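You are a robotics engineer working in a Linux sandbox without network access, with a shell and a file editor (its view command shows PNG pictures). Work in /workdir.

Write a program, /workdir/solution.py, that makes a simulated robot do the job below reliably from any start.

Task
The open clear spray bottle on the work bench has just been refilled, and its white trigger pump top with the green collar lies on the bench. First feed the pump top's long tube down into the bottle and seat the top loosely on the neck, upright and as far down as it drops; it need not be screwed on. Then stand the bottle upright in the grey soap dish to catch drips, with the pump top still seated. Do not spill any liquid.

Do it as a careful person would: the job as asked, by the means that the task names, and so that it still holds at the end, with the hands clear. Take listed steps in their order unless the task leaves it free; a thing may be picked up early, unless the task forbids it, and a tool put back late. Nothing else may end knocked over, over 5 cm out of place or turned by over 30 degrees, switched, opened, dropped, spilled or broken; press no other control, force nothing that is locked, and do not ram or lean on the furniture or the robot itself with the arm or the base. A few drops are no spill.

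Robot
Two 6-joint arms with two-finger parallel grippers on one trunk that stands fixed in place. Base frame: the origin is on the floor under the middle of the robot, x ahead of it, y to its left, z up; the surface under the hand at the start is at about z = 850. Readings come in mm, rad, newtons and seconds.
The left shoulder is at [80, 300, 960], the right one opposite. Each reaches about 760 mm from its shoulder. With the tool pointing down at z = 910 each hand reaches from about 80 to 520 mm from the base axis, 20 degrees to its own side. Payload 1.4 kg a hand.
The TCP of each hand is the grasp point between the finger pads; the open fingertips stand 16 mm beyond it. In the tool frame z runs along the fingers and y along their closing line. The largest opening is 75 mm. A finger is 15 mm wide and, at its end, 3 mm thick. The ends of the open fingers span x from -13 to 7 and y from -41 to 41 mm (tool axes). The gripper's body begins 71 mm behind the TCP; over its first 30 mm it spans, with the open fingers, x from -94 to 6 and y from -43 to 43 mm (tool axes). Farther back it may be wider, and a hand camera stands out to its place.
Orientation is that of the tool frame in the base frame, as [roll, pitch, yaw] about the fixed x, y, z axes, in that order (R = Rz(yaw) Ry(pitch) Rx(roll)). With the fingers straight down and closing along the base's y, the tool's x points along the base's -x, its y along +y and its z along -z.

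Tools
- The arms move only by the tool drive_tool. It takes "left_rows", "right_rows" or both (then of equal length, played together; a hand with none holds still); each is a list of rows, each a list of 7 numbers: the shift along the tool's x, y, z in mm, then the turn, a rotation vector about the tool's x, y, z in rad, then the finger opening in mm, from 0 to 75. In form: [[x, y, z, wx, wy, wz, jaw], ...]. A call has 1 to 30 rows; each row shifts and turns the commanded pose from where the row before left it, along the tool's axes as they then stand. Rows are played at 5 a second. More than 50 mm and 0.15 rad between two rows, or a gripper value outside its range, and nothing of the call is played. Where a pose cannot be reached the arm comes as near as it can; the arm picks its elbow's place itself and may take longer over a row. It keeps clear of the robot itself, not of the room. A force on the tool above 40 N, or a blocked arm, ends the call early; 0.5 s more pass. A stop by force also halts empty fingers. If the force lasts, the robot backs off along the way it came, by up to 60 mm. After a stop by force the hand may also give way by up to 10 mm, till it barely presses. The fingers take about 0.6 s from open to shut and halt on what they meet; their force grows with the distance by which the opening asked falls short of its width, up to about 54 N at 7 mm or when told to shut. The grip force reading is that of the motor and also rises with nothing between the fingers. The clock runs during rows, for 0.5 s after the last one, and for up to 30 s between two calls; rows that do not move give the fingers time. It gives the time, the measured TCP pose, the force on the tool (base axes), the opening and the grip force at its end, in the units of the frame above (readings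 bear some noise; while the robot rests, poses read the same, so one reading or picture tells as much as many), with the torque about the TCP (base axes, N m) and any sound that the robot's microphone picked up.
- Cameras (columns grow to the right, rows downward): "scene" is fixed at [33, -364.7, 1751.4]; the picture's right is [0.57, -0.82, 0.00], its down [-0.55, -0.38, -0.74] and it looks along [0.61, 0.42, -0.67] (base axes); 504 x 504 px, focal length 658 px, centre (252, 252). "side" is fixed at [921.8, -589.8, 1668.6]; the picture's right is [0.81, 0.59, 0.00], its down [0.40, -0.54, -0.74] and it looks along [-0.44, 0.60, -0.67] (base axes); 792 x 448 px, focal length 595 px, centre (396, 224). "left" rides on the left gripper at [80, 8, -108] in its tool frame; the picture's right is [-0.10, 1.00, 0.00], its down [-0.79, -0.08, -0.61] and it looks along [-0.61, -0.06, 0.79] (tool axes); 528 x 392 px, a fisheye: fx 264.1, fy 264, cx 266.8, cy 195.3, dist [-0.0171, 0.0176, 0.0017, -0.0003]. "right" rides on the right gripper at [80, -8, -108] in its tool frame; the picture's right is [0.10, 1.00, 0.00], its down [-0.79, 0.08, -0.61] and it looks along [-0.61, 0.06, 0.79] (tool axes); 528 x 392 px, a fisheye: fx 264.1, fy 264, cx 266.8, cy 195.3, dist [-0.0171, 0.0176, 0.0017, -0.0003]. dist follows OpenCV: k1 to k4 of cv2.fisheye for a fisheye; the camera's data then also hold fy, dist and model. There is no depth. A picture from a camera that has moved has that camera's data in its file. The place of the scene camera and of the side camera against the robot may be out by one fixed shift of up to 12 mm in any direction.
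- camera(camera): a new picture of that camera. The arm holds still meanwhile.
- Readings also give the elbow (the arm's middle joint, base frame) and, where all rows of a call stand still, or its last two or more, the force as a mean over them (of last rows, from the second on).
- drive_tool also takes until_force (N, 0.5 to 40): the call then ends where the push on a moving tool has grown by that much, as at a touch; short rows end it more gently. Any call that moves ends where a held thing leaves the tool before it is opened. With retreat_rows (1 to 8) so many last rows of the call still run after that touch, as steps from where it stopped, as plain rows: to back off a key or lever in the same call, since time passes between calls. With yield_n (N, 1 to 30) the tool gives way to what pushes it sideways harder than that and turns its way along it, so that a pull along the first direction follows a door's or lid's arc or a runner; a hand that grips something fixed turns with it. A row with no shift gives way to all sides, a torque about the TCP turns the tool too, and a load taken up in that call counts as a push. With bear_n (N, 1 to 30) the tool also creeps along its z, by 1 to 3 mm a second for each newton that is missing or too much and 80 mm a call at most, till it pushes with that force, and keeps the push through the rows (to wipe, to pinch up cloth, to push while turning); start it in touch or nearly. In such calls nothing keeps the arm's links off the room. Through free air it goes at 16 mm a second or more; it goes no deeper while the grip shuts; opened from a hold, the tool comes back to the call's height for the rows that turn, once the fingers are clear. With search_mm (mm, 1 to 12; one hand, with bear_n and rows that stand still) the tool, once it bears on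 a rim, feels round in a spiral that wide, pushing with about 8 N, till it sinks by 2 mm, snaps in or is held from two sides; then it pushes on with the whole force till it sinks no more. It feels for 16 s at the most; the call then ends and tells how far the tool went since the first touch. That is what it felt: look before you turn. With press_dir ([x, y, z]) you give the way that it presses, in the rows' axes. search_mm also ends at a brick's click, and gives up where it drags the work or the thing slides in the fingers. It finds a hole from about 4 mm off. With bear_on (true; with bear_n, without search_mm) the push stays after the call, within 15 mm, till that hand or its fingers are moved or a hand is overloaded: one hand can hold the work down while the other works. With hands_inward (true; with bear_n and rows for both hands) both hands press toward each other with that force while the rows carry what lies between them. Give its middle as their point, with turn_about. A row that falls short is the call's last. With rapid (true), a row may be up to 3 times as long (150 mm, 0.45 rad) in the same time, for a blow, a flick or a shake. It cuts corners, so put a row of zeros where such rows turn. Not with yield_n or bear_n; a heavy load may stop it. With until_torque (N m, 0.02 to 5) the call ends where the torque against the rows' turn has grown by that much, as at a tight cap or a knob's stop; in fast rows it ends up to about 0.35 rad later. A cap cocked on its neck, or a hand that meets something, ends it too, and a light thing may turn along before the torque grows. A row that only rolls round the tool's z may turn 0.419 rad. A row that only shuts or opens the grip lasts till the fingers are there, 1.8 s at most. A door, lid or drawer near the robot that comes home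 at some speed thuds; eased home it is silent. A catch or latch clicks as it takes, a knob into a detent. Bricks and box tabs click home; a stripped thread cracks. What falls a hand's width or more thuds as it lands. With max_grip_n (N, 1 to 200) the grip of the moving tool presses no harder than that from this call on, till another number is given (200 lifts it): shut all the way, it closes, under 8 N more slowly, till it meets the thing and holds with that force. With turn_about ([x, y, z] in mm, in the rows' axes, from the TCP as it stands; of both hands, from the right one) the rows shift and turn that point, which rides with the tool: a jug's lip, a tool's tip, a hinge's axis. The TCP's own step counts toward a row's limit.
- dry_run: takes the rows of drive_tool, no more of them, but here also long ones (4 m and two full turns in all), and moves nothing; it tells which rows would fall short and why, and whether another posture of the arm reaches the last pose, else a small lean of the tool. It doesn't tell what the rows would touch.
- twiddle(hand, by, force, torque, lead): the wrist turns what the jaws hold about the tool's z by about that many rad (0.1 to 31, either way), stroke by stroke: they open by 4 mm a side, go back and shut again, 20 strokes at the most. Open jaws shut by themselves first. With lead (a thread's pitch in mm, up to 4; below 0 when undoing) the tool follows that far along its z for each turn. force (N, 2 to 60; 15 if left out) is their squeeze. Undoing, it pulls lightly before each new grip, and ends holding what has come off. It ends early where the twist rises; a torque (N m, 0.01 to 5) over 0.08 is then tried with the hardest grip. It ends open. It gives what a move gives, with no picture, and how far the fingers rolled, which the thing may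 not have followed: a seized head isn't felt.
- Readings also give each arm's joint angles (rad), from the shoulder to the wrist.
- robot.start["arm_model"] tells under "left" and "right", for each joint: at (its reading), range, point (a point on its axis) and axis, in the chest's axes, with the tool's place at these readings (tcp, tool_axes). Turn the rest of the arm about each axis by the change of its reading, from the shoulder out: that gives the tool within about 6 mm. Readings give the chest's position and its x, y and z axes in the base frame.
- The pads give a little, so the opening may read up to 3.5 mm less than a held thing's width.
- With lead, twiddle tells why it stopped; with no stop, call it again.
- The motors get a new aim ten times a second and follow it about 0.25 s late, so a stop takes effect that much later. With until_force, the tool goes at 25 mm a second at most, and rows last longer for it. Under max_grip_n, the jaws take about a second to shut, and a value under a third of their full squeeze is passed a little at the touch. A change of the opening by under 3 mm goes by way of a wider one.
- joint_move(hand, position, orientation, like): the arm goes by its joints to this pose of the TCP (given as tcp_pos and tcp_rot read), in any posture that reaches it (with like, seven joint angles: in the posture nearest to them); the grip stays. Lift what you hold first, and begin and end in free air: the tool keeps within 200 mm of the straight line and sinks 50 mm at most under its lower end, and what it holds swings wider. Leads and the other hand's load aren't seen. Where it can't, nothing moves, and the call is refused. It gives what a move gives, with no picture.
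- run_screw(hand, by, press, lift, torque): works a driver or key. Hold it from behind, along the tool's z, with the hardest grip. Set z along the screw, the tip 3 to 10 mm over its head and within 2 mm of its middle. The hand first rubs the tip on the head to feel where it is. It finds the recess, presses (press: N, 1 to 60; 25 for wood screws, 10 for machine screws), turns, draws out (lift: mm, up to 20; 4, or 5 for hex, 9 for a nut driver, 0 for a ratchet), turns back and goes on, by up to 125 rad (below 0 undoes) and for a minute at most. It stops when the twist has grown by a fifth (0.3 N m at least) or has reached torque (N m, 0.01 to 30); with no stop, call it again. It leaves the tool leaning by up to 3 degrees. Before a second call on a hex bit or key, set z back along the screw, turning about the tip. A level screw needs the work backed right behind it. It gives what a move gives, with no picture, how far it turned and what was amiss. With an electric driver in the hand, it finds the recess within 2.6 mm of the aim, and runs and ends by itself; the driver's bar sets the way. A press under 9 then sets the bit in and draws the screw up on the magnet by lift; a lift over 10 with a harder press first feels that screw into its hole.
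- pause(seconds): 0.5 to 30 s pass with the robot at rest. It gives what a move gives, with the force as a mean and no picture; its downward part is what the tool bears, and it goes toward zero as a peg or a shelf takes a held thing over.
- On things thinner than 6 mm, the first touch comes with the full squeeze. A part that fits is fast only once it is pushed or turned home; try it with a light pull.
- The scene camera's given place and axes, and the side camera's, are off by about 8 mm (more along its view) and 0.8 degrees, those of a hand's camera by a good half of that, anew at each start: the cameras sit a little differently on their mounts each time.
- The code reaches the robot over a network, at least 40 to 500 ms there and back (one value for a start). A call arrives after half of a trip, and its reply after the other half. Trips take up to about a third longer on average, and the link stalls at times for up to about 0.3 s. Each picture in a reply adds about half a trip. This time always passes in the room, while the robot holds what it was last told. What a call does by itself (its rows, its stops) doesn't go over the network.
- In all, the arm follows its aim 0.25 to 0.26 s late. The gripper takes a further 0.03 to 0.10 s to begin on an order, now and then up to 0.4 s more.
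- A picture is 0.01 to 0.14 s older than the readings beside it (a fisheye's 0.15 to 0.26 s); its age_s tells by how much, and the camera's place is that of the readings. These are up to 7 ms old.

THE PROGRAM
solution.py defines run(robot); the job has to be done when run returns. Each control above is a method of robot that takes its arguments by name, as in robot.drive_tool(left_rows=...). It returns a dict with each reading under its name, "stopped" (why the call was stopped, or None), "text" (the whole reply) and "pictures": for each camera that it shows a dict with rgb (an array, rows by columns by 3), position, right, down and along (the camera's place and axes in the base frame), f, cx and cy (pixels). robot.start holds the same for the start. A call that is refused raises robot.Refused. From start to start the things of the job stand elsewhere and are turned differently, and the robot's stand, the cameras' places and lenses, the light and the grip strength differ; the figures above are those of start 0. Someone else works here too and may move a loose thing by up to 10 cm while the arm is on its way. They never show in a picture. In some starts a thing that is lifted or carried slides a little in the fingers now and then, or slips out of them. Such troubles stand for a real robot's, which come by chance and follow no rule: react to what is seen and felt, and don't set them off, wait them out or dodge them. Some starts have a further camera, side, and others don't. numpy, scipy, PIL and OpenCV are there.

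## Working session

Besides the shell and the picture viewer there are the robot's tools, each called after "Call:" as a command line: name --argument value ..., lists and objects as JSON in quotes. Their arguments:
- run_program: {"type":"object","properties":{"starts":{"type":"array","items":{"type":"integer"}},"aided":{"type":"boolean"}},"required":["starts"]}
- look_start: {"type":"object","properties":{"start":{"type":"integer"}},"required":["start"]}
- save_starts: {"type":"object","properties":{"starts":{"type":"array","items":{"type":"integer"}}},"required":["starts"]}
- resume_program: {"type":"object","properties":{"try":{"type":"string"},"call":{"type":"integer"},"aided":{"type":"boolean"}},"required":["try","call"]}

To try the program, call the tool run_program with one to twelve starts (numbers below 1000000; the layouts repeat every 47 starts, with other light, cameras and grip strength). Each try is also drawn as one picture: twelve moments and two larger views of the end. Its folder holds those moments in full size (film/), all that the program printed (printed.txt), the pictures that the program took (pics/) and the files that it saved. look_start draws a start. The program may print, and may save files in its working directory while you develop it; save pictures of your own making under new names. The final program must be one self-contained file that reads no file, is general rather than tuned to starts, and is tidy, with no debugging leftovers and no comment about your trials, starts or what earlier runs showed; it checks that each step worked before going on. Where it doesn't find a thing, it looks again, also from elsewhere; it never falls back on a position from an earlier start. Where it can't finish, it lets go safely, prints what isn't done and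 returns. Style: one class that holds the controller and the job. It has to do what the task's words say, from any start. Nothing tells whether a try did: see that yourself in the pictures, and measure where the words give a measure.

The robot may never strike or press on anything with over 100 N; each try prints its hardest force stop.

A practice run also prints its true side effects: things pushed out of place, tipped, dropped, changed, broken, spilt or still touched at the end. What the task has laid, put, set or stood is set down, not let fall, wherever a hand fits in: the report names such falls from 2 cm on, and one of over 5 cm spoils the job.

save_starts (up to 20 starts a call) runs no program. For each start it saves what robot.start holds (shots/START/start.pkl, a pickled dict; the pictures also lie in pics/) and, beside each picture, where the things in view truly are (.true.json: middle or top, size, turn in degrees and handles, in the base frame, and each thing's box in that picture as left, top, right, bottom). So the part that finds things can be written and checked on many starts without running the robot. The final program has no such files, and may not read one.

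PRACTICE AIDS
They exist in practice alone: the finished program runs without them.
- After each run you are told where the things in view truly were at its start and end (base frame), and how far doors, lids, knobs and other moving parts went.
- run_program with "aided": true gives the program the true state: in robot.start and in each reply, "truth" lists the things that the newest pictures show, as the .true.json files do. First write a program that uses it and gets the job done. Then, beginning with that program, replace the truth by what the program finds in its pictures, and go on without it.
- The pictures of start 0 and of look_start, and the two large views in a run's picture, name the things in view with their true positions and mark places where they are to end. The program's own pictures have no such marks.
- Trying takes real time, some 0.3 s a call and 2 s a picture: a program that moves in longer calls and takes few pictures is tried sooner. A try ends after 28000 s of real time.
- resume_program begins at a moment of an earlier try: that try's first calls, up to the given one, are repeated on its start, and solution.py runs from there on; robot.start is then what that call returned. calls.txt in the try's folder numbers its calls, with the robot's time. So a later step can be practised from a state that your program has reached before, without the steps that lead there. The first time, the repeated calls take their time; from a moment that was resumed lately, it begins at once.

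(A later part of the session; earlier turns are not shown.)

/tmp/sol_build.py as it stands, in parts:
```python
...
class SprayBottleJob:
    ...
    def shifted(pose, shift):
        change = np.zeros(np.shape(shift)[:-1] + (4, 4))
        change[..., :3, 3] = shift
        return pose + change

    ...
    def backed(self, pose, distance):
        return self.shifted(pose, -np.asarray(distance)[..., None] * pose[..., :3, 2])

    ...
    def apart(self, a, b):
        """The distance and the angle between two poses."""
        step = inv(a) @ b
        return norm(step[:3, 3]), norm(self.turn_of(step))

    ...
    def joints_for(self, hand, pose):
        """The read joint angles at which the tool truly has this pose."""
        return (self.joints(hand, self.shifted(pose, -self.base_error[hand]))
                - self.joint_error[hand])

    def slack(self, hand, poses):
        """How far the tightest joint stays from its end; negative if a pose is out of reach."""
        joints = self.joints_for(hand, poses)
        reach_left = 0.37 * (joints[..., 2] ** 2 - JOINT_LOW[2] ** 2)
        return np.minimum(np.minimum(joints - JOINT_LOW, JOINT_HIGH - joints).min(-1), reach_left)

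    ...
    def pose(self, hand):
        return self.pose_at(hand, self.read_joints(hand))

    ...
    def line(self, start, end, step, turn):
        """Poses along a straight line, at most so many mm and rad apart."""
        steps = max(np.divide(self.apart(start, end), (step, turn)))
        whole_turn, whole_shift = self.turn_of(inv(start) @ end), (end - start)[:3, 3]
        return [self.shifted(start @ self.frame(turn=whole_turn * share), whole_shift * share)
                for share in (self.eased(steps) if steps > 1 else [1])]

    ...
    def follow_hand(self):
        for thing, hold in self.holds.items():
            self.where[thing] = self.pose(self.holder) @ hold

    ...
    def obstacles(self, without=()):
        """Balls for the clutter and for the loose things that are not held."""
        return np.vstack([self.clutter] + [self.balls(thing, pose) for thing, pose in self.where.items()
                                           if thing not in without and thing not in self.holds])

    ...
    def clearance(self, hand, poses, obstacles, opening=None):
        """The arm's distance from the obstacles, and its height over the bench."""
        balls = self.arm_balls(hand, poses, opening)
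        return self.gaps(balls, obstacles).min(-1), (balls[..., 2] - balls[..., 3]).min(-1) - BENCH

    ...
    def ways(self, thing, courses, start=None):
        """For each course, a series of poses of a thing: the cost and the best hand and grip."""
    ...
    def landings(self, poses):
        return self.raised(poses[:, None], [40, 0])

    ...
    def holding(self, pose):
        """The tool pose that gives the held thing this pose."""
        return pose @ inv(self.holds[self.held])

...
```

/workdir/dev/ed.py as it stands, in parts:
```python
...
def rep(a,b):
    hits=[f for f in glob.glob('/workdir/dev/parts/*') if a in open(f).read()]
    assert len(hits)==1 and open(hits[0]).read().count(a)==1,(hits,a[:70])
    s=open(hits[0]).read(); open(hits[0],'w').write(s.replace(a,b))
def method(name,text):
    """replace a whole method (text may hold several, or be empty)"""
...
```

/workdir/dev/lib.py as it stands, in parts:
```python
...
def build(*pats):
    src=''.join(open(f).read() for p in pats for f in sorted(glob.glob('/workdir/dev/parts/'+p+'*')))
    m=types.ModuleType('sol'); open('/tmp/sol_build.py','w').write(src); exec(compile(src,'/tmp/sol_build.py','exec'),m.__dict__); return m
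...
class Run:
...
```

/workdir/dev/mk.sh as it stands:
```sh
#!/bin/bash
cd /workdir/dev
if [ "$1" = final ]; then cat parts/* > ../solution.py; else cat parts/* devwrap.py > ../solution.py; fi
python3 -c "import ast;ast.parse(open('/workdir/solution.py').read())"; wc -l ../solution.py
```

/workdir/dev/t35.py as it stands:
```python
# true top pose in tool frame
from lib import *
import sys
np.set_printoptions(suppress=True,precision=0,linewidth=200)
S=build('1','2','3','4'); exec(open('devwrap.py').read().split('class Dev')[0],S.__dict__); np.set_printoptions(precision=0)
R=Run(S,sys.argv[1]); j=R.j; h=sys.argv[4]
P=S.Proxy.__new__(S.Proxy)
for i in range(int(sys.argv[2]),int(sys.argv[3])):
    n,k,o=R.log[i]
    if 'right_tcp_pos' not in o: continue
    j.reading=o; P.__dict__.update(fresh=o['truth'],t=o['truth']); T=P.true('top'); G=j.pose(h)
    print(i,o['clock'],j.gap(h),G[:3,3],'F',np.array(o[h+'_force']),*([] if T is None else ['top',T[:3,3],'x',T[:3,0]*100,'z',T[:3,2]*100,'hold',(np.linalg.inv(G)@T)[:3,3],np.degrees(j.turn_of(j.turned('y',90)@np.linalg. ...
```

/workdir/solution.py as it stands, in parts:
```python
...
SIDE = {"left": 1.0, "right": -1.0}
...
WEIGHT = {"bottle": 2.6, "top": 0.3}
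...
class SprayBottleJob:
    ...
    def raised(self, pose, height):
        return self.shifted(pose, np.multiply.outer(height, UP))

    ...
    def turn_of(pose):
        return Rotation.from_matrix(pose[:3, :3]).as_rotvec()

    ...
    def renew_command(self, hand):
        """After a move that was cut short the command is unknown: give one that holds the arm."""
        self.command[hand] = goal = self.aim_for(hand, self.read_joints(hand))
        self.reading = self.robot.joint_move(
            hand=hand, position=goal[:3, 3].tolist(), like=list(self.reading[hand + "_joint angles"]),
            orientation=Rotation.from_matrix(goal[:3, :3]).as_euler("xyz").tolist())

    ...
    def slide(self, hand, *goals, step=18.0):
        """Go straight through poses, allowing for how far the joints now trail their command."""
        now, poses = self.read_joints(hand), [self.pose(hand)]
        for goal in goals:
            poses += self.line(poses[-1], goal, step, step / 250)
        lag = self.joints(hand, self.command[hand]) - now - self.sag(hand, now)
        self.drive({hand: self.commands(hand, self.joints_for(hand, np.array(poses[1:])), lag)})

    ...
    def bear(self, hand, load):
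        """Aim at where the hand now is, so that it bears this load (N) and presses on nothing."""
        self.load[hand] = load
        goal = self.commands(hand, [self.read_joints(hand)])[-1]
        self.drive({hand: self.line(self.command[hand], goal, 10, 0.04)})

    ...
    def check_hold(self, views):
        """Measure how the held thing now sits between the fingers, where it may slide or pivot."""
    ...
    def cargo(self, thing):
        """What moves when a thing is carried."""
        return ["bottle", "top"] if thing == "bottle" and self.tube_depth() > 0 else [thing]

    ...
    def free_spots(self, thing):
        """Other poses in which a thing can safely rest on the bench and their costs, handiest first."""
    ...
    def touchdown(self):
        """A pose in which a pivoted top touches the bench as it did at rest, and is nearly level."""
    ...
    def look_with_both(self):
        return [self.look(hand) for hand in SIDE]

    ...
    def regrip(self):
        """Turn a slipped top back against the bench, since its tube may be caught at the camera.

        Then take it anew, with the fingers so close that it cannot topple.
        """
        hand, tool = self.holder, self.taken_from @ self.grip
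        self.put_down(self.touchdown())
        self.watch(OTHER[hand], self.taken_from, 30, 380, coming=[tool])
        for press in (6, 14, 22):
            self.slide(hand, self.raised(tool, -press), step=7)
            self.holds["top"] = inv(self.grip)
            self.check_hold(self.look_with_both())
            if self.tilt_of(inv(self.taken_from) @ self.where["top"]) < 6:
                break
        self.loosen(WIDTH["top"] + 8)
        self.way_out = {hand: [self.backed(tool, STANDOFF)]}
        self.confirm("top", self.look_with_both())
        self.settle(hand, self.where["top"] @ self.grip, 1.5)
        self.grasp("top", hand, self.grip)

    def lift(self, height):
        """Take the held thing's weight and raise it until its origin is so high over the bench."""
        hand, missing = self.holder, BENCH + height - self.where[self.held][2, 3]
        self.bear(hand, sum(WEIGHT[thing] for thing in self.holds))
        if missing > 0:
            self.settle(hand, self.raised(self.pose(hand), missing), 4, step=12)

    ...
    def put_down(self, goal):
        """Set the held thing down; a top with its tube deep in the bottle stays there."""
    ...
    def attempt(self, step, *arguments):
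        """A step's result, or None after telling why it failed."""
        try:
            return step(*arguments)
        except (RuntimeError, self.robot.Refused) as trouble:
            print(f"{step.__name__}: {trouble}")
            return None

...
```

```bash
cd /workdir/dev; cut -c1-220 ../runs/027_start28/dbg.txt | head -60; python3 t35.py 027_start28 0 40 right
```

```text
3 lift 110 err -0.5 2.7 -3.6 / 10 -45 -3
5 check_hold [ -5.4   0.9 -12.1] [-2.7 45.2 -9.6] err 1.7 -1.2 -1.7 / 3 -0 0  q 0.32 0.30 0.30 0.29 0.29 0.53 0.27 0.53 0.09 0.33 0.12 0.30 0.19
7 lift 110 err 1.9 -1.2 -1.8 / 3 -0 0
11 lower -1.6 TRUE bottle [596.  -2. 850.] tilt 0 top-b [-130.3 -164.4   71. ] tilt 121
15 check_hold [ -7.7  -0.4 -11.1] [-5.9 45.4 -9.2] err 0.1 0.1 -3.8 / 0 0 -1  q 0.30 0.31 0.32 0.31 0.32 0.46 0.28 0.55 0.31 0.39 0.08 0.33 0.14
18 check_hold [-8.6 -0.4 -9.2] [ -8.8  46.4 -12.5] err -0.3 -5.3 -7.3 / -1 1 -2  q 0.27 0.29 0.25 0.31 0.32 0.47 0.28 0.50 0.09 0.36 0.10 0.33 0.15
21 check_hold [-8.7 -0.8 -9.8] [ -5.5  45.5 -10.3] err -0.5 -5.3 -7.4 / 1 0 1  q 0.30 0.31 0.28 0.31 0.30 0.52 0.24 0.53 0.09 0.35 0.11 0.32 0.15
25 confirm!FAILED top err -3.6 -17.4 20.4 / -0 -13 -62 moved 10.6 q 0.19
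36 locate bottle True [596.9  -1.8 848. ] err 0.9 0.2 -2.0 / 0 q 0.80
36 locate dish True [572.7 190.  848. ] err -1.3 1.0 -2.0 / 1 q 0.86
40 locate_top False [ 501.5 -120.   916.4] err 16.6 -15.5 -199.9 / 111 -37 16 depth -1.0 q 0.21 0.19 0.20 0.19 0.23 0.22 0.22 0.23 0.22 0.25 0.25 0.27 0.23 0.27
54 locate bottle True [596.1  -1.1 847.5] err 0.1 0.9 -2.5 / 1 q 0.84
54 locate dish True [572.5 189.5 847.6] err -1.5 0.5 -2.4 / 0 q 0.85
58 locate_top True [ 594.6   -0.3 1081.7] err 110.9 105.6 -31.1 / -107 66 109 depth 217.7 q 0.14 0.14 0.21 0.26 0.28 0.31 0.21 0.27 0.27 0.25 0.21 0.25 0.26 0.25
58 map_clutter (np.float64(400.0), 193)
58 plan_feeding left [248.  -29.3  13. ]
62 confirm!FAILED top err 173.7 160.4 -73.8 / -112 69 104 moved 10.5 q 0.15
62 pick!FAILED top left gap 50.8  err 173.7 160.4 -73.8 / -112 69 104
62 advance!FAILED FAILED t=348.2
63 recover False
74 locate bottle True [596.7  -1.2 847.9] err 0.7 0.8 -2.1 / -0 q 0.81
74 locate dish True [573.4 190.2 847.4] err -0.6 1.2 -2.6 / -0 q 0.87
78 locate_top False [ 594.6   -0.3 1081.7] err 110.4 105.3 -29.0 / -108 67 108 depth 218.0 q 0.19 0.25 0.25 0.23 0.20 0.21 0.22 0.20 0.19 0.21 0.21 0.20 0.16 0.26
92 locate bottle True [596.2  -0.9 847.5] err 0.2 1.1 -2.5 / 1 q 0.84
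92 locate dish True [573.1 189.7 847.3] err -0.9 0.7 -2.7 / -0 q 0.85
96 locate_top False [ 594.6   -0.3 1081.7] err 90.4 124.0 -27.8 / -111 57 101 depth 217.8 q 0.20 0.20 0.20 0.28 0.18 0.24 0.20 0.20 0.20 0.20 0.23 0.21 0.17 0.23
96 advance!FAILED FAILED t=409.7
96 recover True
107 locate bottle True [596.2  -1.8 848.2] err 0.2 0.2 -1.8 / 0 q 0.82
107 locate dish True [573.4 189.8 847.3] err -0.6 0.8 -2.7 / 0 q 0.86
111 locate_top True [ 591.5   -5.2 1074.6] err 77.0 127.2 -33.6 / -87 -47 19 depth 227.6 q 0.22 0.22 0.23 0.22 0.22 0.19 0.29 0.23 0.33 0.28 0.28 0.30 0.27 0.32
111 map_clutter (np.float64(400.0), 282)
115 confirm!FAILED bottle err -14.8 -16.8 0.2 / 0 moved 12.8 q 0.41
115 pick!FAILED bottle right gap 75.0  err -14.8 -16.8 0.2 / 0
115 advance!FAILED FAILED t=443.2
116 recover True
127 locate bottle True [596.4  -1.4 848.1] err 0.4 0.6 -1.9 / 0 q 0.82
127 locate dish True [573.6 190.  847.3] err -0.4 1.0 -2.7 / 0 q 0.86
131 locate_top True [ 594.4   -1.1 1078.9] err 110.1 103.2 -31.5 / -112 60 107 depth 220.4 q 0.23 0.25 0.21 0.22 0.20 0.23 0.23 0.22 0.23 0.27 0.29 0.26 0.21 0.29
131 map_clutter (np.float64(400.0), 297)
131 plan_feeding left [248.  -29.3  13. ]
135 confirm!FAILED top err 174.1 161.4 -66.6 / -117 63 101 moved 5.1 q 0.10
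135 pick!FAILED top left gap 53.8  err 174.1 161.4 -66.6 / -117 63 101
135 advance!FAILED FAILED t=476.7
136 recover True
147 locate bottle True [596.6  -1.4 848.2] err 0.6 0.6 -1.8 / 0 q 0.83
147 locate dish True [573.4 190.  847.2] err -0.6 1.0 -2.8 / 0 q 0.86
151 locate_top False [ 594.4   -1.1 1078.9] err 109.4 104.8 -24.5 / -113 60 105 depth 220.5 q 0.20 0.22 0.20 0.18 0.17 0.22 0.17 0.20 0.19 0.19 0.20 0.23 0.19 0.25
165 locate bottle True [596.4  -1.1 847.5] err 0.4 0.9 -2.5 / 1 q 0.84
165 locate dish True [572.9 189.4 847.3] err -1.1 0.4 -2.7 / -0 q 0.86
169 locate_top False [ 594.4   -1.1 1078.9] err 110.4 106.7 -23.6 / -114 61 105 depth 220.0 q 0.18 0.21 0.23 0.26 0.02 0.27 0.22 0.22 0.10 0.11 0.16 0.10 0.11 0.13
169 advance!FAILED FAILED t=538.5
169 recover True
0 237.3 32.2 [ 473. -134.  952.] F [-2.  0. -2.] top [ 470. -135.  966.] x [ -9.  57. -82.] z [ 11. -81. -58.] hold [ -4.  -1. -14.] [-6. 46. -8.]
1 238.4 32.2 [ 473. -134.  952.] F [-1. -0. -1.] top [ 470. -135.  966.] x [ -9.  57. -82.] z [ 11. -81. -58.] hold [ -4.  -1. -14.] [-6. 46. -8.]
2 239.6 32.2 [ 472. -133.  951.] F [-4. -2. -2.] top [ 470. -135.  966.] x [ -9.  57. -82.] z [ 11. -81. -58.] hold [ -4.  -1. -14.] [-6. 46. -8.]
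3 240.9 32.2 [ 472. -133.  952.] F [1. 1. 1.] top [ 470. -135.  966.] x [ -9.  57. -82.] z [ 11. -81. -58.] hold [ -5.  -1. -14.] [-6. 46. -8.]
6 246.7 32.2 [ 472. -133.  952.] F [ 1. -1. -1.] top [ 470. -135.  966.] x [ -9.  57. -82.] z [ 11. -81. -58.] hold [ -5.  -1. -14.] [-6. 46. -8.]
7 248.0 32.2 [ 472. -133.  952.] F [1. 2. 1.] top [ 470. -135.  966.] x [ -9.  57. -82.] z [ 11. -81. -58.] hold [ -5.  -1. -14.] [-6. 46. -8.]
8 249.6 32.2 [ 468. -166.  955.] F [6. 2. 1.] top [ 466. -165.  970.] x [-10.  51. -86.] z [ 10. -85. -51.] hold [ -3.  -1. -15.] [-6. 46. -8.]
9 251.7 32.2 [ 468. -167.  927.] F [4. 3. 1.] top [ 466. -166.  942.] x [ -9.  51. -86.] z [ 11. -85. -52.] hold [ -4.  -1. -15.] [-6. 46. -8.]
10 253.0 32.2 [ 468. -167.  923.] F [1. 1. 1.] top [ 465. -167.  938.] x [ -9.  51. -86.] z [ 11. -85. -52.] hold [ -4.  -1. -15.] [-6. 46. -8.]
11 255.4 32.2 [ 468. -166.  906.] F [2. 0. 4.] top [ 466. -166.  921.] x [ -9.  51. -86.] z [ 11. -85. -52.] hold [ -5.  -1. -15.] [-6. 46. -8.]
12 258.8 32.2 [ 468. -165.  906.] F [3. 1. 4.] top [ 466. -166.  921.] x [ -9.  51. -86.] z [ 11. -85. -52.] hold [ -5.  -1. -15.] [-6. 46. -8.]
13 261.8 32.2 [ 468. -160.  905.] F [-5. -6. 11.] top [ 466. -165.  921.] x [ -8.  49. -87.] z [ 10. -86. -50.] hold [ -9.  -0. -15.] [-6. 45. -8.]
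16 267.1 32.0 [ 505. -114.  904.] F [2. 0. 6.] top [ 502. -117.  921.] x [ -2.  63. -78.] z [ 19. -76. -62.] hold [ -4.   2. -17.] [ -7.  45. -11.]
19 273.2 32.0 [ 504. -115.  904.] F [-3. -0.  6.] top [ 501. -117.  921.] x [ -1.  63. -78.] z [ 20. -76. -62.] hold [ -4.   1. -17.] [ -7.  45. -11.]
22 278.1 32.0 [ 505. -112.  906.] F [4. 1. 1.] top [ 501. -118.  922.] x [ -1.  63. -78.] z [ 20. -76. -62.] hold [ -7.  -0. -16.] [ -7.  45. -11.]
23 279.7 40.0 [ 505. -113.  906.] F [-0.  0.  1.] top [ 505. -102.  896.] x [ 83.  54. -12.] z [ 29. -61. -74.] hold [12. -3.  9.] [21. 56. 48.]
26 284.5 40.0 [ 505. -113.  906.] F [ 0. -1.  0.] top [ 505. -103.  896.] x [ 84.  54. -12.] z [ 29. -61. -74.] hold [11. -3.  9.] [21. 56. 49.]
27 290.0 75.0 [ 323. -354. 1119.] F [ 2. -1.  3.] top [ 318. -361. 1101.] x [-55.  60. -58.] z [ 83.  39. -39.] hold [17. -4. 10.] [23. 56. 47.]
28 292.6 75.0 [ 363. -126. 1121.] F [ 2. -1.  1.] top [ 354. -130. 1101.] x [-34.  76. -56.] z [ 89.   6. -46.] hold [18. -4. 12.] [23. 57. 47.]
31 295.9 75.0 [ 338. -224. 1039.] F [0. 1. 1.] top [ 336. -229. 1018.] x [-32.  71. -63.] z [ 95.  25. -20.] hold [18. -5. 11.] [23. 57. 46.]
34 299.3 75.0 [ 327. -355. 1117.] F [-1.  2. -4.] top [ 320. -362. 1097.] x [-56.  59. -58.] z [ 83.  39. -40.] hold [19. -4. 11.] [23. 57. 46.]
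37 305.4 75.0 [ 327. -356. 1117.] F [-2.  2. -3.] top [ 320. -362. 1096.] x [-56.  59. -58.] z [ 83.  39. -41.] hold [19. -3. 12.] [23. 57. 46.]
38 308.6 75.0 [ 480. -103. 1138.] F [-5. -2. -5.] top [ 485. -104. 1116.] x [-54.  52. -66.] z [68. 73.  2.] hold [18. -5. 12.] [23. 58. 46.]
```

View /workdir/runs/027_start28/film.png

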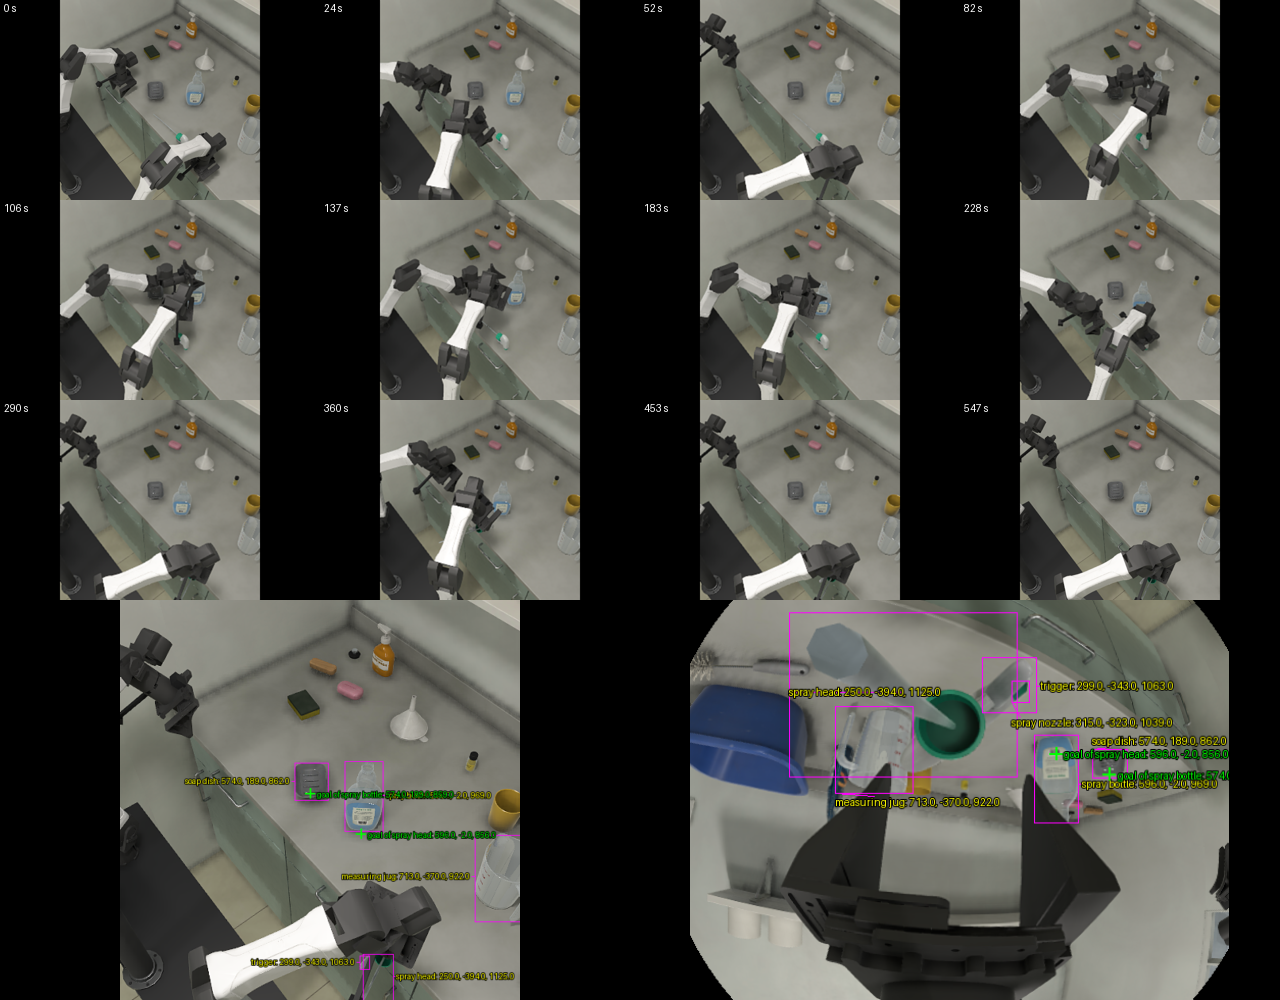

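```bash
cd /workdir/dev; cat lib.py | head -80; cat > /tmp/p1.py <<'E'
import re,glob,os
for f in sorted(glob.glob('/workdir/runs/*/dbg.txt')):
    run=f.split('/')[-2]
    if int(run[:3])<12: continue
    last=None; out=[]
    for l in open(f):
        m=re.match(r'(\d+) (pick top \w+ gap \S+|check_hold) \[([^\]]*)\] \[([^\]]*)\]',l)
        if l.split()[1:3]==['pick','bottle']: last=None
        if not m: continue
        p=[float(x) for x in m[3].split()]; r=[float(x) for x in m[4].split()]
        if m[2].startswith('pick'): last=(p,r); pk=int(m[1]); continue
        if last is None: continue
        d=sum((a-b)**2 for a,b in zip(r,last[1]))**.5
        if d>12: out.append(f'+{int(m[1])-pk}: {last[1]}->{r} p{p}')
        last=(p,r)
    if out: print(run,*out[:3])
E
python3 /tmp/p1.py | cut -c1-230; ls ../runs | cut -c1-3 | uniq -c | tr '\n' ' '
```

```text
from common import *
import types
def build(*pats):
    src=''.join(open(f).read() for p in pats for f in sorted(glob.glob('/workdir/dev/parts/'+p+'*')))
    m=types.ModuleType('sol'); open('/tmp/sol_build.py','w').write(src); exec(compile(src,'/tmp/sol_build.py','exec'),m.__dict__); return m
class Fake:
    def __init__(s,start): s.start=start
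    class Refused(Exception): pass
def replay(S,name,ncal=18):
    """job object calibrated from the log, and all hand views with truth and tool poses"""
    L=runlog(name); f=Fake(L[0][2]); j=S.SprayBottleJob(f); V=[]; t={a['name']:a for a in L[0][2].get('truth') or []}
    for i,(n,k,o) in enumerate(L):
        if 'right_tcp_pos' in o: j.reading=o
        fresh={a['name']:a for a in o.get('truth') or []}; t={**t,**fresh}
        if n=='camera' and k['camera'] in('left','right'):
            f.camera=lambda camera,o=o:o
            v=j.look(k['camera']); v.update(i=i,t=t,fresh=fresh,reading=j.reading); V.append(v)
    c=f'/tmp/cal_{name}.pkl'
    if not os.path.exists(c):
        j.calibrate(V[:ncal]); pickle.dump((j.joint_error,j.base_error,j.mount_error,j.unblocked,[v['pose'] for v in V[:ncal]]),open(c,'wb'))
    j.joint_error,j.base_error,j.mount_error,j.unblocked,P=pickle.load(open(c,'rb'))
    for n,v in enumerate(V):
        v['pose']=P[n] if n<len(P) else j.camera_pose(v); j.reading=v['reading']; v['tools']={h:j.pose(h) for h in('left','right')}
    return j,V
def tpose(t,name):
    a=t[name]; T=np.eye(4); T[:3,:3]=Rot.from_euler('z',a['yaw'],True).as_matrix(); T[:3,3]=a['centre'][:2]+[a['foot_top_z'][0]]; return T
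def ttop(t):
    p,R=toppose(t); T=np.eye(4); T[:3,:3]=R; T[:3,3]=p+R@[4,0,-3.5]; return T
def rect(v,T,ax,ar,br,s,grid=10,off=(0,0,0)):
    return rectify(v,T[:3,3]+T[:3,:3]@off,T[:3,ax[0]],T[:3,ax[1]],ar,br,s,v['pose'][:3,:3],v['pose'][:3,3],grid)
def draw(j,v,items,s=1):
    im=cv2.resize(v['rgb'],None,fx=s,fy=s,interpolation=cv2.INTER_CUBIC)
    for parts,T in items:
        if T is None: continue
        for p in parts:
            for u in j.outline(p,v,T)[1]: cv2.circle(im,tuple(np.int32((u+.5)*s)),0 if s<2 else 1,(255,0,0),-1)
    return np.ascontiguousarray(im[::-1,::-1])
def err(j,T,G,sym=False):
    if T is None: return None
    d=T[:3,3]-G[:3,3]; r=np.degrees(j.turn_of(np.linalg.inv(G)@T))
    if sym: r=np.array([0,0,(j.heading_of(T[:3,0])-j.heading_of(G[:3,0])+90)%180-90])
    return ' '.join('%5.1f'%x for x in np.r_[d,r[2:] if sym else r])
def tr(t): return {'bottle':tpose(t,'spray bottle'),'dish':tpose(t,'soap dish'),'top':ttop(t)}
class Run:
    def __init__(s,S,name):
        s.dir=sorted(glob.glob(f'/workdir/runs/*{name}'))[-1]; s.__dict__.update(pickle.load(open(s.dir+'/dev.pkl','rb')))
        s.j=S.SprayBottleJob(Fake(s.log[0][2])); s.j.__dict__.update(s.state)
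    def view(s,i):
        v=dict(s.views[i]); v['rgb']=cv2.imdecode(v['rgb'],1)
        s.j.reading=[o for n,k,o in s.log[:i+1] if 'right_tcp_pos' in o][-1]; o={'left':'right','right':'left'}[v['hand']]
        v.setdefault('other_arm',s.j.arm_balls(o,s.j.pose(o))[:7]); return v
    def show(s,i,half=None,z=1,centre=None,tint=False):
        v=s.view(i); F={}
        for f in s.fits:
            if i in f[2] and (f[1] not in F or f[-1]>F[f[1]][-1]): F[f[1]]=f
        if tint: m=s.j.maps(v); v['rgb']=np.dstack([np.uint8(np.clip(80+m['tint']*1200,0,255)*(.4+.6*m['free']))]*3)
        SH=s.j.fit.__globals__['SHAPES']
        im=draw(s.j,v,[(SH[k],f[5]) for k,f in F.items()],z)
        if half:
            u=(np.array([527,391])-s.j.project(v,centre if centre is not None else list(F.values())[-1][5][:3,3]))*z
            im=cv2.getRectSubPix(im,(int(2*half*z),int(2*half*z)),tuple(map(float,u)))
        return label(im,i)
012_start17 +4: [-0.8, 7.6, -12.8]->[-0.6, 22.4, -10.4] p[-0.4, -0.3, -13.1]
014_start7 +10: [0.2, -0.1, -12.6]->[-0.4, 15.8, -11.5] p[0.2, 0.7, -12.0]
014_start88 +4: [-0.1, 0.1, -12.0]->[-7.7, 6.5, -21.6] p[-1.8, 1.4, -8.6] +10: [-7.7, 6.5, -21.6]->[-5.4, 48.7, -18.2] p[-0.9, -0.3, -7.7]
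015_start3 +4: [0.7, -8.0, -11.8]->[-3.6, 49.5, -13.9] p[-5.3, 0.8, -6.8]
015_start6 +4: [0.5, -8.0, -12.5]->[-6.3, 44.4, -16.5] p[-4.6, -1.1, -7.0] +4: [17.1, 19.7, 80.6]->[44.7, 58.5, 60.6] p[-3.6, 0.3, 3.0]
021_start12 +6: [1.8, -16.0, -11.8]->[0.7, -3.7, -13.8] p[0.3, 1.1, -9.7]
021_start24 +26: [0.7, -0.2, -26.6]->[0.7, 0.1, -13.9] p[1.2, -0.5, -14.6]
021_start6 +12: [0.7, -8.9, -9.2]->[0.1, 2.7, -13.0] p[0.3, 0.5, -18.1]
021_start88 +4: [-0.0, 0.2, -11.9]->[-2.6, 14.6, -15.7] p[2.1, 0.8, -10.7]
024_start31 +4: [-0.2, 0.2, -11.8]->[-4.0, 45.7, -10.2] p[-3.0, -0.1, -9.3] +26: [-4.0, 45.7, -10.2]->[0.5, 5.0, -13.0] p[12.4, 0.8, -8.8]
024_start32 +5: [0.9, -7.6, -12.0]->[-7.3, 46.7, -12.6] p[-4.7, -1.4, -10.7] +10: [-18.5, 16.9, -84.1]->[-34.3, 34.1, -84.7] p[-0.3, -0.7, 10.1] +43: [-36.3, 33.6, -91.5]->[-13.2, 15.1, -85.8] p[1.2, 0.3, 4.8]
025_start12 +4: [2.2, -15.8, -12.1]->[-0.6, 4.5, -17.1] p[-0.3, 0.5, -7.8]
025_start28 +5: [-0.1, -0.2, -11.6]->[-1.9, 45.2, -8.2] p[-5.7, 0.4, -11.6]
      1 004       4 005       8 006       2 007       4 008       3 009       4 010       2 011       2 012       5 013       8 014      12 015       1 016       1 017       1 018       1 019       2 020      10 021       1 022       1 023      12 024      12 025       1 026       1 027 
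```

```bash
cd /workdir/dev; cat > /tmp/p2.py <<'E'
from lib import *
from numpy.linalg import inv
np.set_printoptions(suppress=True,precision=2,linewidth=200)
S=build('1','2','3','4'); R0=Run(S,'025_start28'); i=139; j=R0.j
W={}
for f in R0.fits:
    if max(f[2])<=i and f[-1]>.6: W['top' if f[1]=='cap' else f[1]]=f[5]
j.where=W; j.reading=R0.log[i][2]; T=j.pose('right'); j.grip=inv(W['top'])@T; j.taken_from=W['top']; j.holder='right'; j.held='top'
R=Run(S,'027_start28'); f=max([f for f in R.fits if max(f[2])==5],key=lambda f:f[-1]); j.reading=R.log[3][2]
j.holds={'top':inv(j.pose('right'))@f[5]}; j.follow_hand()
hold, rest = j.holds["top"], j.taken_from
poses = rest @ inv([inv(j.grip)] + j.line(inv(j.grip), hold, 20, 0.1)) @ hold
balls = j.balls("top", poses)
lowest = (balls[0, :, 2] - balls[0, :, 3]).argmin()
poses = j.shifted(poses, (j.balls("top", rest) - balls)[:, lowest, :3])
tips = np.array([j.apart(pose, rest)[1] for pose in poses])
c=j.ways("top", j.landings(poses))[0]
for p,t,cc in zip(poses,tips,c):
    tool=j.holding(p)
    print('%.0f'%np.degrees(t),cc,j.joints_for('right',tool),j.slack('right',tool[None]),j.slack('right',j.backed(tool,70)[None]),j.clearance('right',tool[None],j.obstacles(),56))
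E
PYTHONPATH=.:$PYTHONPATH python3 /tmp/p2.py; python3 t35.py 024_start31 96 126 right | cut -c1-170;  python3 t35.py 024_start32 122 142 right | cut -c1-170
```

```text
45 12.578018772125617 [ 0.31  0.54  1.16  1.4  -0.24  1.85] [0.21] [0.1] (array([105.16]), array([39.77]))
44 14.218170079853754 [ 0.32  0.55  1.14  1.42 -0.27  1.86] [0.2] [0.08] (array([102.36]), array([39.56]))
41 17.616711839956896 [ 0.34  0.58  1.11  1.45 -0.31  1.89] [0.17] [0.03] (array([97.47]), array([39.09]))
37 inf [ 0.38  0.61  1.06  1.5  -0.37  1.93] [0.13] [-0.03] (array([85.39]), array([38.31]))
33 inf [ 0.41  0.66  0.99  1.57 -0.44  1.97] [0.09] [-0.12] (array([69.58]), array([37.17]))
28 inf [ 0.45  0.72  0.91  1.65 -0.52  2.03] [0.03] [-0.24] (array([53.54]), array([35.64]))
23 inf [ 0.49  0.8   0.81  1.75 -0.59  2.1 ] [-0.04] [-0.43] (array([39.62]), array([33.75]))
17 inf [ 0.52  0.88  0.69  1.86 -0.65  2.17] [-0.11] [-0.59] (array([30.38]), array([31.6]))
12 inf [ 0.55  0.98  0.55  1.99 -0.71  2.24] [-0.22] [-0.64] (array([25.89]), array([29.31]))
8 inf [ 0.58  1.1   0.39  2.13 -0.76  2.31] [-0.36] [-0.69] (array([15.76]), array([27.07]))
4 inf [ 0.6   1.25  0.14  2.31 -0.8   2.37] [-0.54] [-0.74] (array([10.65]), array([25.09]))
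1 inf [ 0.61  1.34 -0.    2.42 -0.82  2.42] [-0.65] [-0.78] (array([13.2]), array([19.59]))
0 inf [ 0.61  1.35 -0.    2.45 -0.83  2.45] [-0.68] [-0.79] (array([16.04]), array([15.08]))
96 155.3 56.8 [ 500. -198.  886.] F [-3. -0. -1.] top [ 498. -193.  898.] x [ -0. -19. -98.] z [ -1. -98.  19.] hold [  2.   1. -13.] [-1.  0. -9.]
97 158.4 31.6 [ 500. -198.  888.] F [-2. -0.  0.] top [ 498. -193.  898.] x [  2. -19. -98.] z [ -1. -98.  19.] hold [  3.  -1. -12.] [-1.  0. -8.]
98 159.7 31.6 [ 500. -197.  888.] F [-2. -1. -1.] top [ 497. -193.  898.] x [  1. -19. -98.] z [ -1. -98.  19.] hold [  2.  -1. -11.] [-0. -0. -8.]
99 162.4 32.2 [ 499. -199.  948.] F [ 1. -0. -3.] top [ 495. -195.  960.] x [ -6.  56. -83.] z [ 10. -82. -56.] hold [  1.  -1. -13.] [-5. 46. -9.]
102 168.4 32.2 [ 499. -198.  948.] F [-0.  1. -1.] top [ 495. -195.  961.] x [ -6.  56. -83.] z [ 11. -82. -56.] hold [  0.  -2. -13.] [ -5.  46. -10.]
103 169.7 32.2 [ 500. -198.  947.] F [5. 2. 1.] top [ 496. -195.  960.] x [ -6.  56. -83.] z [ 10. -82. -56.] hold [  1.  -1. -13.] [ -5.  46. -10.]
104 173.7 31.3 [ 473. -126.  939.] F [-2. -4. -1.] top [ 461. -110.  942.] x [ 12. -13. -98.] z [ 49. -85.  18.] hold [  8.  -1. -18.] [-3. 46. -8.]
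105 175.8 31.3 [ 474. -124.  907.] F [ 0. -0.  1.] top [ 463. -108.  910.] x [ 12. -13. -98.] z [ 50. -85.  17.] hold [  8.  -1. -18.] [-3. 47. -8.]
106 178.0 31.3 [ 476. -124.  895.] F [2. 2. 5.] top [ 465. -109.  898.] x [ 14. -13. -98.] z [ 49. -85.  19.] hold [  7.  -1. -18.] [-3. 47. -8.]
107 179.5 31.3 [ 477. -125.  895.] F [-1. -1. -0.] top [ 465. -109.  898.] x [ 14. -13. -98.] z [ 49. -85.  19.] hold [  8.  -1. -18.] [-3. 47. -8.]
108 180.9 40.3 [ 477. -125.  895.] F [-0.  1.  1.] top [ 465. -109.  898.] x [ 14. -14. -98.] z [ 49. -85.  19.] hold [  8.  -1. -18.] [-3. 46. -8.]
109 185.4 40.3 [ 474. -120.  894.] F [-5. -1. -1.] top [ 462. -110.  898.] x [ 19. -10. -98.] z [ 48. -86.  19.] hold [14. -4. -8.] [ 0.  1. -6.]
110 186.6 40.3 [ 475. -120.  893.] F [-6. -2. -1.] top [ 461. -110.  898.] x [ 20. -10. -97.] z [ 48. -86.  19.] hold [15. -4. -9.] [ 1.  1. -6.]
111 188.7 31.9 [ 475. -120.  894.] F [-5. -2.  1.] top [ 466. -107.  898.] x [ 13. -14. -98.] z [ 48. -86.  19.] hold [15. -0. -8.] [  0.   1. -10.]
112 189.9 31.9 [ 476. -119.  895.] F [2. 0. 1.] top [ 467. -107.  898.] x [ 14. -14. -98.] z [ 48. -85.  19.] hold [14. -1. -7.] [  0.   1. -10.]
113 192.4 31.9 [ 475. -119.  948.] F [-1. -2. -3.] top [ 466. -107.  951.] x [ 13. -14. -98.] z [ 48. -86.  19.] hold [14. -1. -6.] [  1.   1. -10.]
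114 193.7 31.9 [ 477. -119.  954.] F [ 4.  1. -1.] top [ 467. -107.  958.] x [ 14. -14. -98.] z [ 48. -86.  19.] hold [14. -1. -7.] [  0.   1. -10.]
115 195.5 31.9 [ 477. -119.  954.] F [4. 1. 0.] top [ 467. -107.  958.] x [ 14. -14. -98.] z [ 48. -86.  19.] hold [14. -1. -7.] [  0.   1. -10.]
117 199.0 31.9 [ 477. -119.  954.] F [ 3.  1. -0.] top [ 467. -107.  958.] x [ 14. -14. -98.] z [ 48. -86.  19.] hold [14. -1. -7.] [  0.   1. -10.]
119 205.4 31.6 [ 320.  -19. 1098.] F [3. 1. 1.] top [ 306.  -30. 1096.] x [ 55.  30. -78.] z [56. 56. 61.] hold [ 15.   2. -10.] [  0.   4. -11.]
121 207.3 31.6 [ 319.  -19. 1098.] F [3. 2. 2.] top [ 306.  -30. 1095.] x [ 55.  29. -78.] z [56. 57. 61.] hold [ 15.   2. -10.] [  0.   5. -11.]
124 211.1 31.6 [ 319.  -19. 1098.] F [3. 2. 3.] top [ 305.  -30. 1095.] x [ 55.  29. -78.] z [56. 57. 61.] hold [ 15.   2. -10.] [  0.   5. -11.]
125 215.6 30.7 [ 442.   93. 1345.] F [-4. -4. -5.] top [ 427.   88. 1325.] x [82. 56.  9.] z [ -7.  -6. 100.] hold [ 16.   7. -18.] [  0.   9. -10.]
122 206.2 56.6 [ 463. -134.  886.] F [-1. -1. -1.] top [ 461. -133.  898.] x [ -0. -19. -98.] z [ -1. -98.  19.] hold [  0.   0. -13.] [  1.  -8. -11.]
123 209.4 31.2 [ 464. -135.  885.] F [-1. -1. -0.] top [ 461. -133.  898.] x [  2. -18. -98.] z [ -2. -98.  18.] hold [  1.  -1. -14.] [ 1. -7. -9.]
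124 210.8 31.2 [ 464. -135.  885.] F [0. 0. 0.] top [ 461. -133.  898.] x [  2. -18. -98.] z [ -1. -98.  18.] hold [  1.  -0. -14.] [ 1. -7. -9.]
125 213.6 32.0 [ 462. -137.  944.] F [ 1.  0. -3.] top [ 457. -137.  961.] x [-14.  65. -74.] z [ 18. -72. -67.] hold [ -1.  -2. -17.] [ -8.  46. -13.]
126 215.0 32.0 [ 464. -136.  952.] F [ 2.  1. -1.] top [ 460. -136.  968.] x [-13.  66. -74.] z [ 18. -72. -67.] hold [ -1.  -1. -17.] [ -8.  46. -13.]
129 221.2 32.0 [ 464. -136.  952.] F [ 2.  0. -1.] top [ 459. -136.  969.] x [-13.  66. -74.] z [ 19. -72. -67.] hold [ -1.  -2. -17.] [ -8.  46. -13.]
130 222.5 32.0 [ 464. -136.  950.] F [4. 2. 2.] top [ 459. -136.  967.] x [-13.  66. -74.] z [ 18. -72. -67.] hold [ -1.  -2. -17.] [ -8.  47. -13.]
131 226.8 32.0 [ 505. -214.  937.] F [4. 5. 0.] top [ 497. -199.  946.] x [  5. -18. -98.] z [ 26. -95.  19.] hold [  0.  -1. -19.] [ -8.  47. -12.]
132 229.0 32.0 [ 504. -216.  907.] F [-2.  1.  1.] top [ 497. -202.  917.] x [  6. -18. -98.] z [ 25. -95.  19.] hold [ -1.  -1. -19.] [ -7.  47. -12.]
133 231.5 32.0 [ 505. -216.  888.] F [1. 1. 4.] top [ 498. -202.  898.] x [  5. -18. -98.] z [ 26. -95.  19.] hold [ -1.  -1. -19.] [ -8.  47. -12.]
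134 232.8 32.0 [ 506. -215.  888.] F [3. 3. 2.] top [ 498. -202.  898.] x [  5. -18. -98.] z [ 26. -95.  19.] hold [ -1.  -1. -19.] [ -8.  47. -12.]
135 234.4 39.8 [ 506. -216.  888.] F [3. 1. 2.] top [ 495. -184.  898.] x [  3. -18. -98.] z [ 27. -94.  19.] hold [  9.   1. -34.] [ -9.  47. -13.]
136 239.8 39.8 [ 500. -209.  887.] F [-5.  1. -0.] top [ 458. -149.  906.] x [ 90.  42. -14.] z [-13.  -6. -99.] hold [ 69. -18. -27.] [74. 61. 48.]
137 241.3 39.8 [ 502. -211.  887.] F [-8. -1. -0.] top [ 458. -148.  906.] x [ 90.  41. -14.] z [-12.  -7. -99.] hold [ 72. -19. -27.] [73. 60. 49.]
138 244.7 0.0 [ 502. -211.  887.] F [-1.  0.  0.] top [ 458. -148.  906.] x [ 90.  41. -14.] z [-12.  -7. -99.] hold [ 72. -20. -27.] [73. 60. 49.]
139 246.0 0.0 [ 502. -211.  887.] F [0. 0. 0.] top [ 458. -148.  906.] x [ 90.  41. -14.] z [-12.  -7. -99.] hold [ 72. -19. -27.] [73. 60. 49.]
140 247.8 56.2 [ 502. -211.  887.] F [ 1. -1.  1.] top [ 458. -148.  906.] x [ 90.  41. -14.] z [-12.  -7. -99.] hold [ 72. -19. -27.] [73. 60. 49.]
141 250.5 56.2 [ 487. -211.  952.] F [ 0. -0. -2.] top [ 458. -148.  906.] x [ 90.  41. -14.] z [-12.  -7. -99.] hold [ 71. -17.  40.] [73. 60. 49.]
```

```bash
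cd /workdir/dev; cat ed.py; cat > /tmp/e1.py <<'E'
from ed import *
method('touchdown','''    def plan_touchdown(self):
        """For a pivoted top: a pose in which it touches the bench nearly level, and its rest there."""
        hold, balls = self.holds["top"], self.balls("top", np.eye(4))
        tips = inv([inv(self.grip)] + self.line(inv(self.grip), hold, 20, 0.2)) @ hold
        lowest = (self.balls("top", self.taken_from @ tips[0]) @ [0, 0, 1, -1]).argmin()
        touching = self.shifted(tips, (balls - self.balls("top", tips))[:, lowest, :3])
        spots, unhandy = (values[:1500] for values in self.free_spots("top"))
        spots, unhandy = np.array([self.taken_from, *spots]), np.r_[unhandy.min(initial=1000), unhandy]
        costs = np.array([self.ways("top", spots[:, None] @ [tip, tips[0]])[0] + unhandy
                          + 300 * norm(self.turn_of(tip)) for tip in touching])
        tip, spot = np.unravel_index(costs.argmin(), costs.shape)
        return spots[spot] @ touching[tip], spots[spot]
''')
rep('''        hand, tool = self.holder, self.taken_from @ self.grip
        self.put_down(self.touchdown())
''','''        touchdown, self.taken_from = self.plan_touchdown()
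        hand, tool = self.holder, self.taken_from @ self.grip
        self.put_down(touchdown)
''')
rep('''        for press in (6, 14, 22):
            self.slide(hand, self.raised(tool, -press), step=7)
''','''        for press in (16, 16):
            self.slide(hand, *self.raised(np.array([self.pose(hand), tool]), -press), step=7)
''')
E
PYTHONPATH=. python3 /tmp/e1.py
cat > mkresume.py <<'E'
# mkresume.py RUN PICKCALL THING HAND [experiment file] : solution that resumes with the job's state as after that pick
from lib import *
import sys,zlib,base64,subprocess
S=build('1','2','3','4'); R=Run(S,sys.argv[1]); i=int(sys.argv[2]); th,h=sys.argv[3:5]; j=R.j
W={}
for f in R.fits:
    if max(f[2])<=i and f[-1]>.6: W['top' if f[1]=='cap' else f[1]]=f[5]
j.where=W; j.reading=R.log[i][2]; T=j.pose(h)
st=dict(R.state,where=W,holder=h,held=th,holds={p:np.linalg.inv(T)@W[p] for p in j.cargo(th)},grip=np.linalg.inv(W[th])@T,taken_from=W[th],jaw={k:0 if k==h else 75. for k in S.SIDE})
st['load']={k:sum(S.WEIGHT[p] for p in st['holds'])*(k==h) for k in S.SIDE}
subprocess.run('./mk.sh')
body=open(sys.argv[5]).read() if len(sys.argv)>5 else f'''    j.prepare=lambda:j.attempt(j.place_{th})
    j.run()
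'''
open('/workdir/solution.py','a').write(f'''
def experiment(j):
    import zlib,base64
    j.__dict__.update(_pickle.loads(zlib.decompress(base64.b64decode({base64.b64encode(zlib.compress(pickle.dumps(st)))!r}))))
    [j.renew_command(h) for h in SIDE]; j.follow_hand()
'''+body)
E
cat > /tmp/x1.txt <<'E'
    s=j; s.lift(110); s.check_hold(s.look_with_both())
    touchdown, s.taken_from = s.plan_touchdown()
    hand, tool = s.holder, s.taken_from @ s.grip
    print(s.taken_from[:3,3], np.degrees(s.apart(touchdown,s.taken_from)[1]))
    s.put_down(touchdown)
    a=s.pose(hand)
    for p in (8,16): s.slide(hand, s.raised(a,-p), step=7)
    for P in s.line(a,tool,100,0.25): s.slide(hand, s.raised(P,-16), step=7)
    s.bear(hand,0)
E
python3 mkresume.py 025_start28 139 top right /tmp/x1.txt
```

```text
import glob
def rep(a,b):
    hits=[f for f in glob.glob('/workdir/dev/parts/*') if a in open(f).read()]
    assert len(hits)==1 and open(hits[0]).read().count(a)==1,(hits,a[:70])
    s=open(hits[0]).read(); open(hits[0],'w').write(s.replace(a,b))
def method(name,text):
    """replace a whole method (text may hold several, or be empty)"""
    import re
    for f in glob.glob('/workdir/dev/parts/*'):
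        s=open(f).read(); m=re.search(r'(    @staticmethod\n)?    def %s\(.*\n(?:        .*\n|\n(?=        ))*'%name,s)
        if m:
            t=text.strip('\n'); open(f,'w').write(s[:m.start()]+t+'\n'+s[m.end():] if t else s[:m.start()-1]+s[m.end():]); return
    raise KeyError(name)
1560 ../solution.py
```

Call:
resume_program --try "025_start28" --call 142 --aided true

```text
start 28: the program ran to its end; ended at 284 s after 21 calls; force stops 0; side effects: spray bench/cap is still touched; spray bench trigger is still touched; picture: runs/028_start28/film.png
truly, at the start (base frame, mm): spray head middle [471.0, -55.0, 883.0], turned -91.0 degrees; spray bottle middle [694.0, 3.0, 969.0], turned 140.0 degrees; soap dish middle [574.0, 189.0, 862.0], turned 55.0 degrees; spray nozzle middle [470.0, -182.0, 859.0], turned to 90.0 degrees (shut 0.0, open 90.0); trigger middle [470.0, -148.0, 868.0], turned to -0.0 degrees (shut 0.0, open 19.0); left bench drawer middle [621.0, 407.0, 712.0], slid to 0.0 (shut 0.0, open 340.0); measuring jug middle [713.0, -370.0, 922.0], turned -120.0 degrees; middle bench drawer middle [621.0, -120.0, 712.0], slid to 0.0 (shut 0.0, open 340.0); scouring sponge middle [750.0, 450.0, 865.0]; bottle brush middle [597.0, -700.0, 882.0], turned -88.0 degrees; right bench drawer middle [621.0, -647.0, 712.0], slid to 0.0 (shut 0.0, open 340.0)
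truly, at the end (base frame, mm): spray head middle [486.0, -66.0, 883.0], turned -78.0 degrees; spray bottle middle [596.0, -2.0, 969.0], turned 138.0 degrees; soap dish middle [574.0, 189.0, 862.0], turned 55.0 degrees; trigger middle [508.0, -157.0, 868.0], turned to -0.0 degrees (shut 0.0, open 19.0); spray nozzle middle [516.0, -190.0, 859.0], turned to 89.0 degrees (shut 0.0, open 90.0); middle bench drawer middle [621.0, -120.0, 712.0], slid to 0.0 (shut 0.0, open 340.0); measuring jug middle [713.0, -370.0, 922.0], turned -120.0 degrees; plastic tumbler middle [892.0, -230.0, 896.0], turned -90.0 degrees
truly, parts that move: spray nozzle turns from 0 (shut) to 90 (open) degrees: 90 at the start, 89 to 90 on the way, 89 at the end; trigger turns from 0 (shut) to 19 (open) degrees: -0 at the start, -0 to -0 on the way, -0 at the end; left bench drawer slides from 0 (shut) to 340 (open) mm: 0 at the start, 0 to 0 on the way, 0 at the end; middle bench drawer slides from 0 (shut) to 340 (open) mm: 0 at the start, 0 to 0 on the way, 0 at the end; right bench drawer slides from 0 (shut) to 340 (open) mm: 0 at the start, 0 to 0 on the way, 0 at the end
[ 500. -150.  899.] 3.884305863667607e-15
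```

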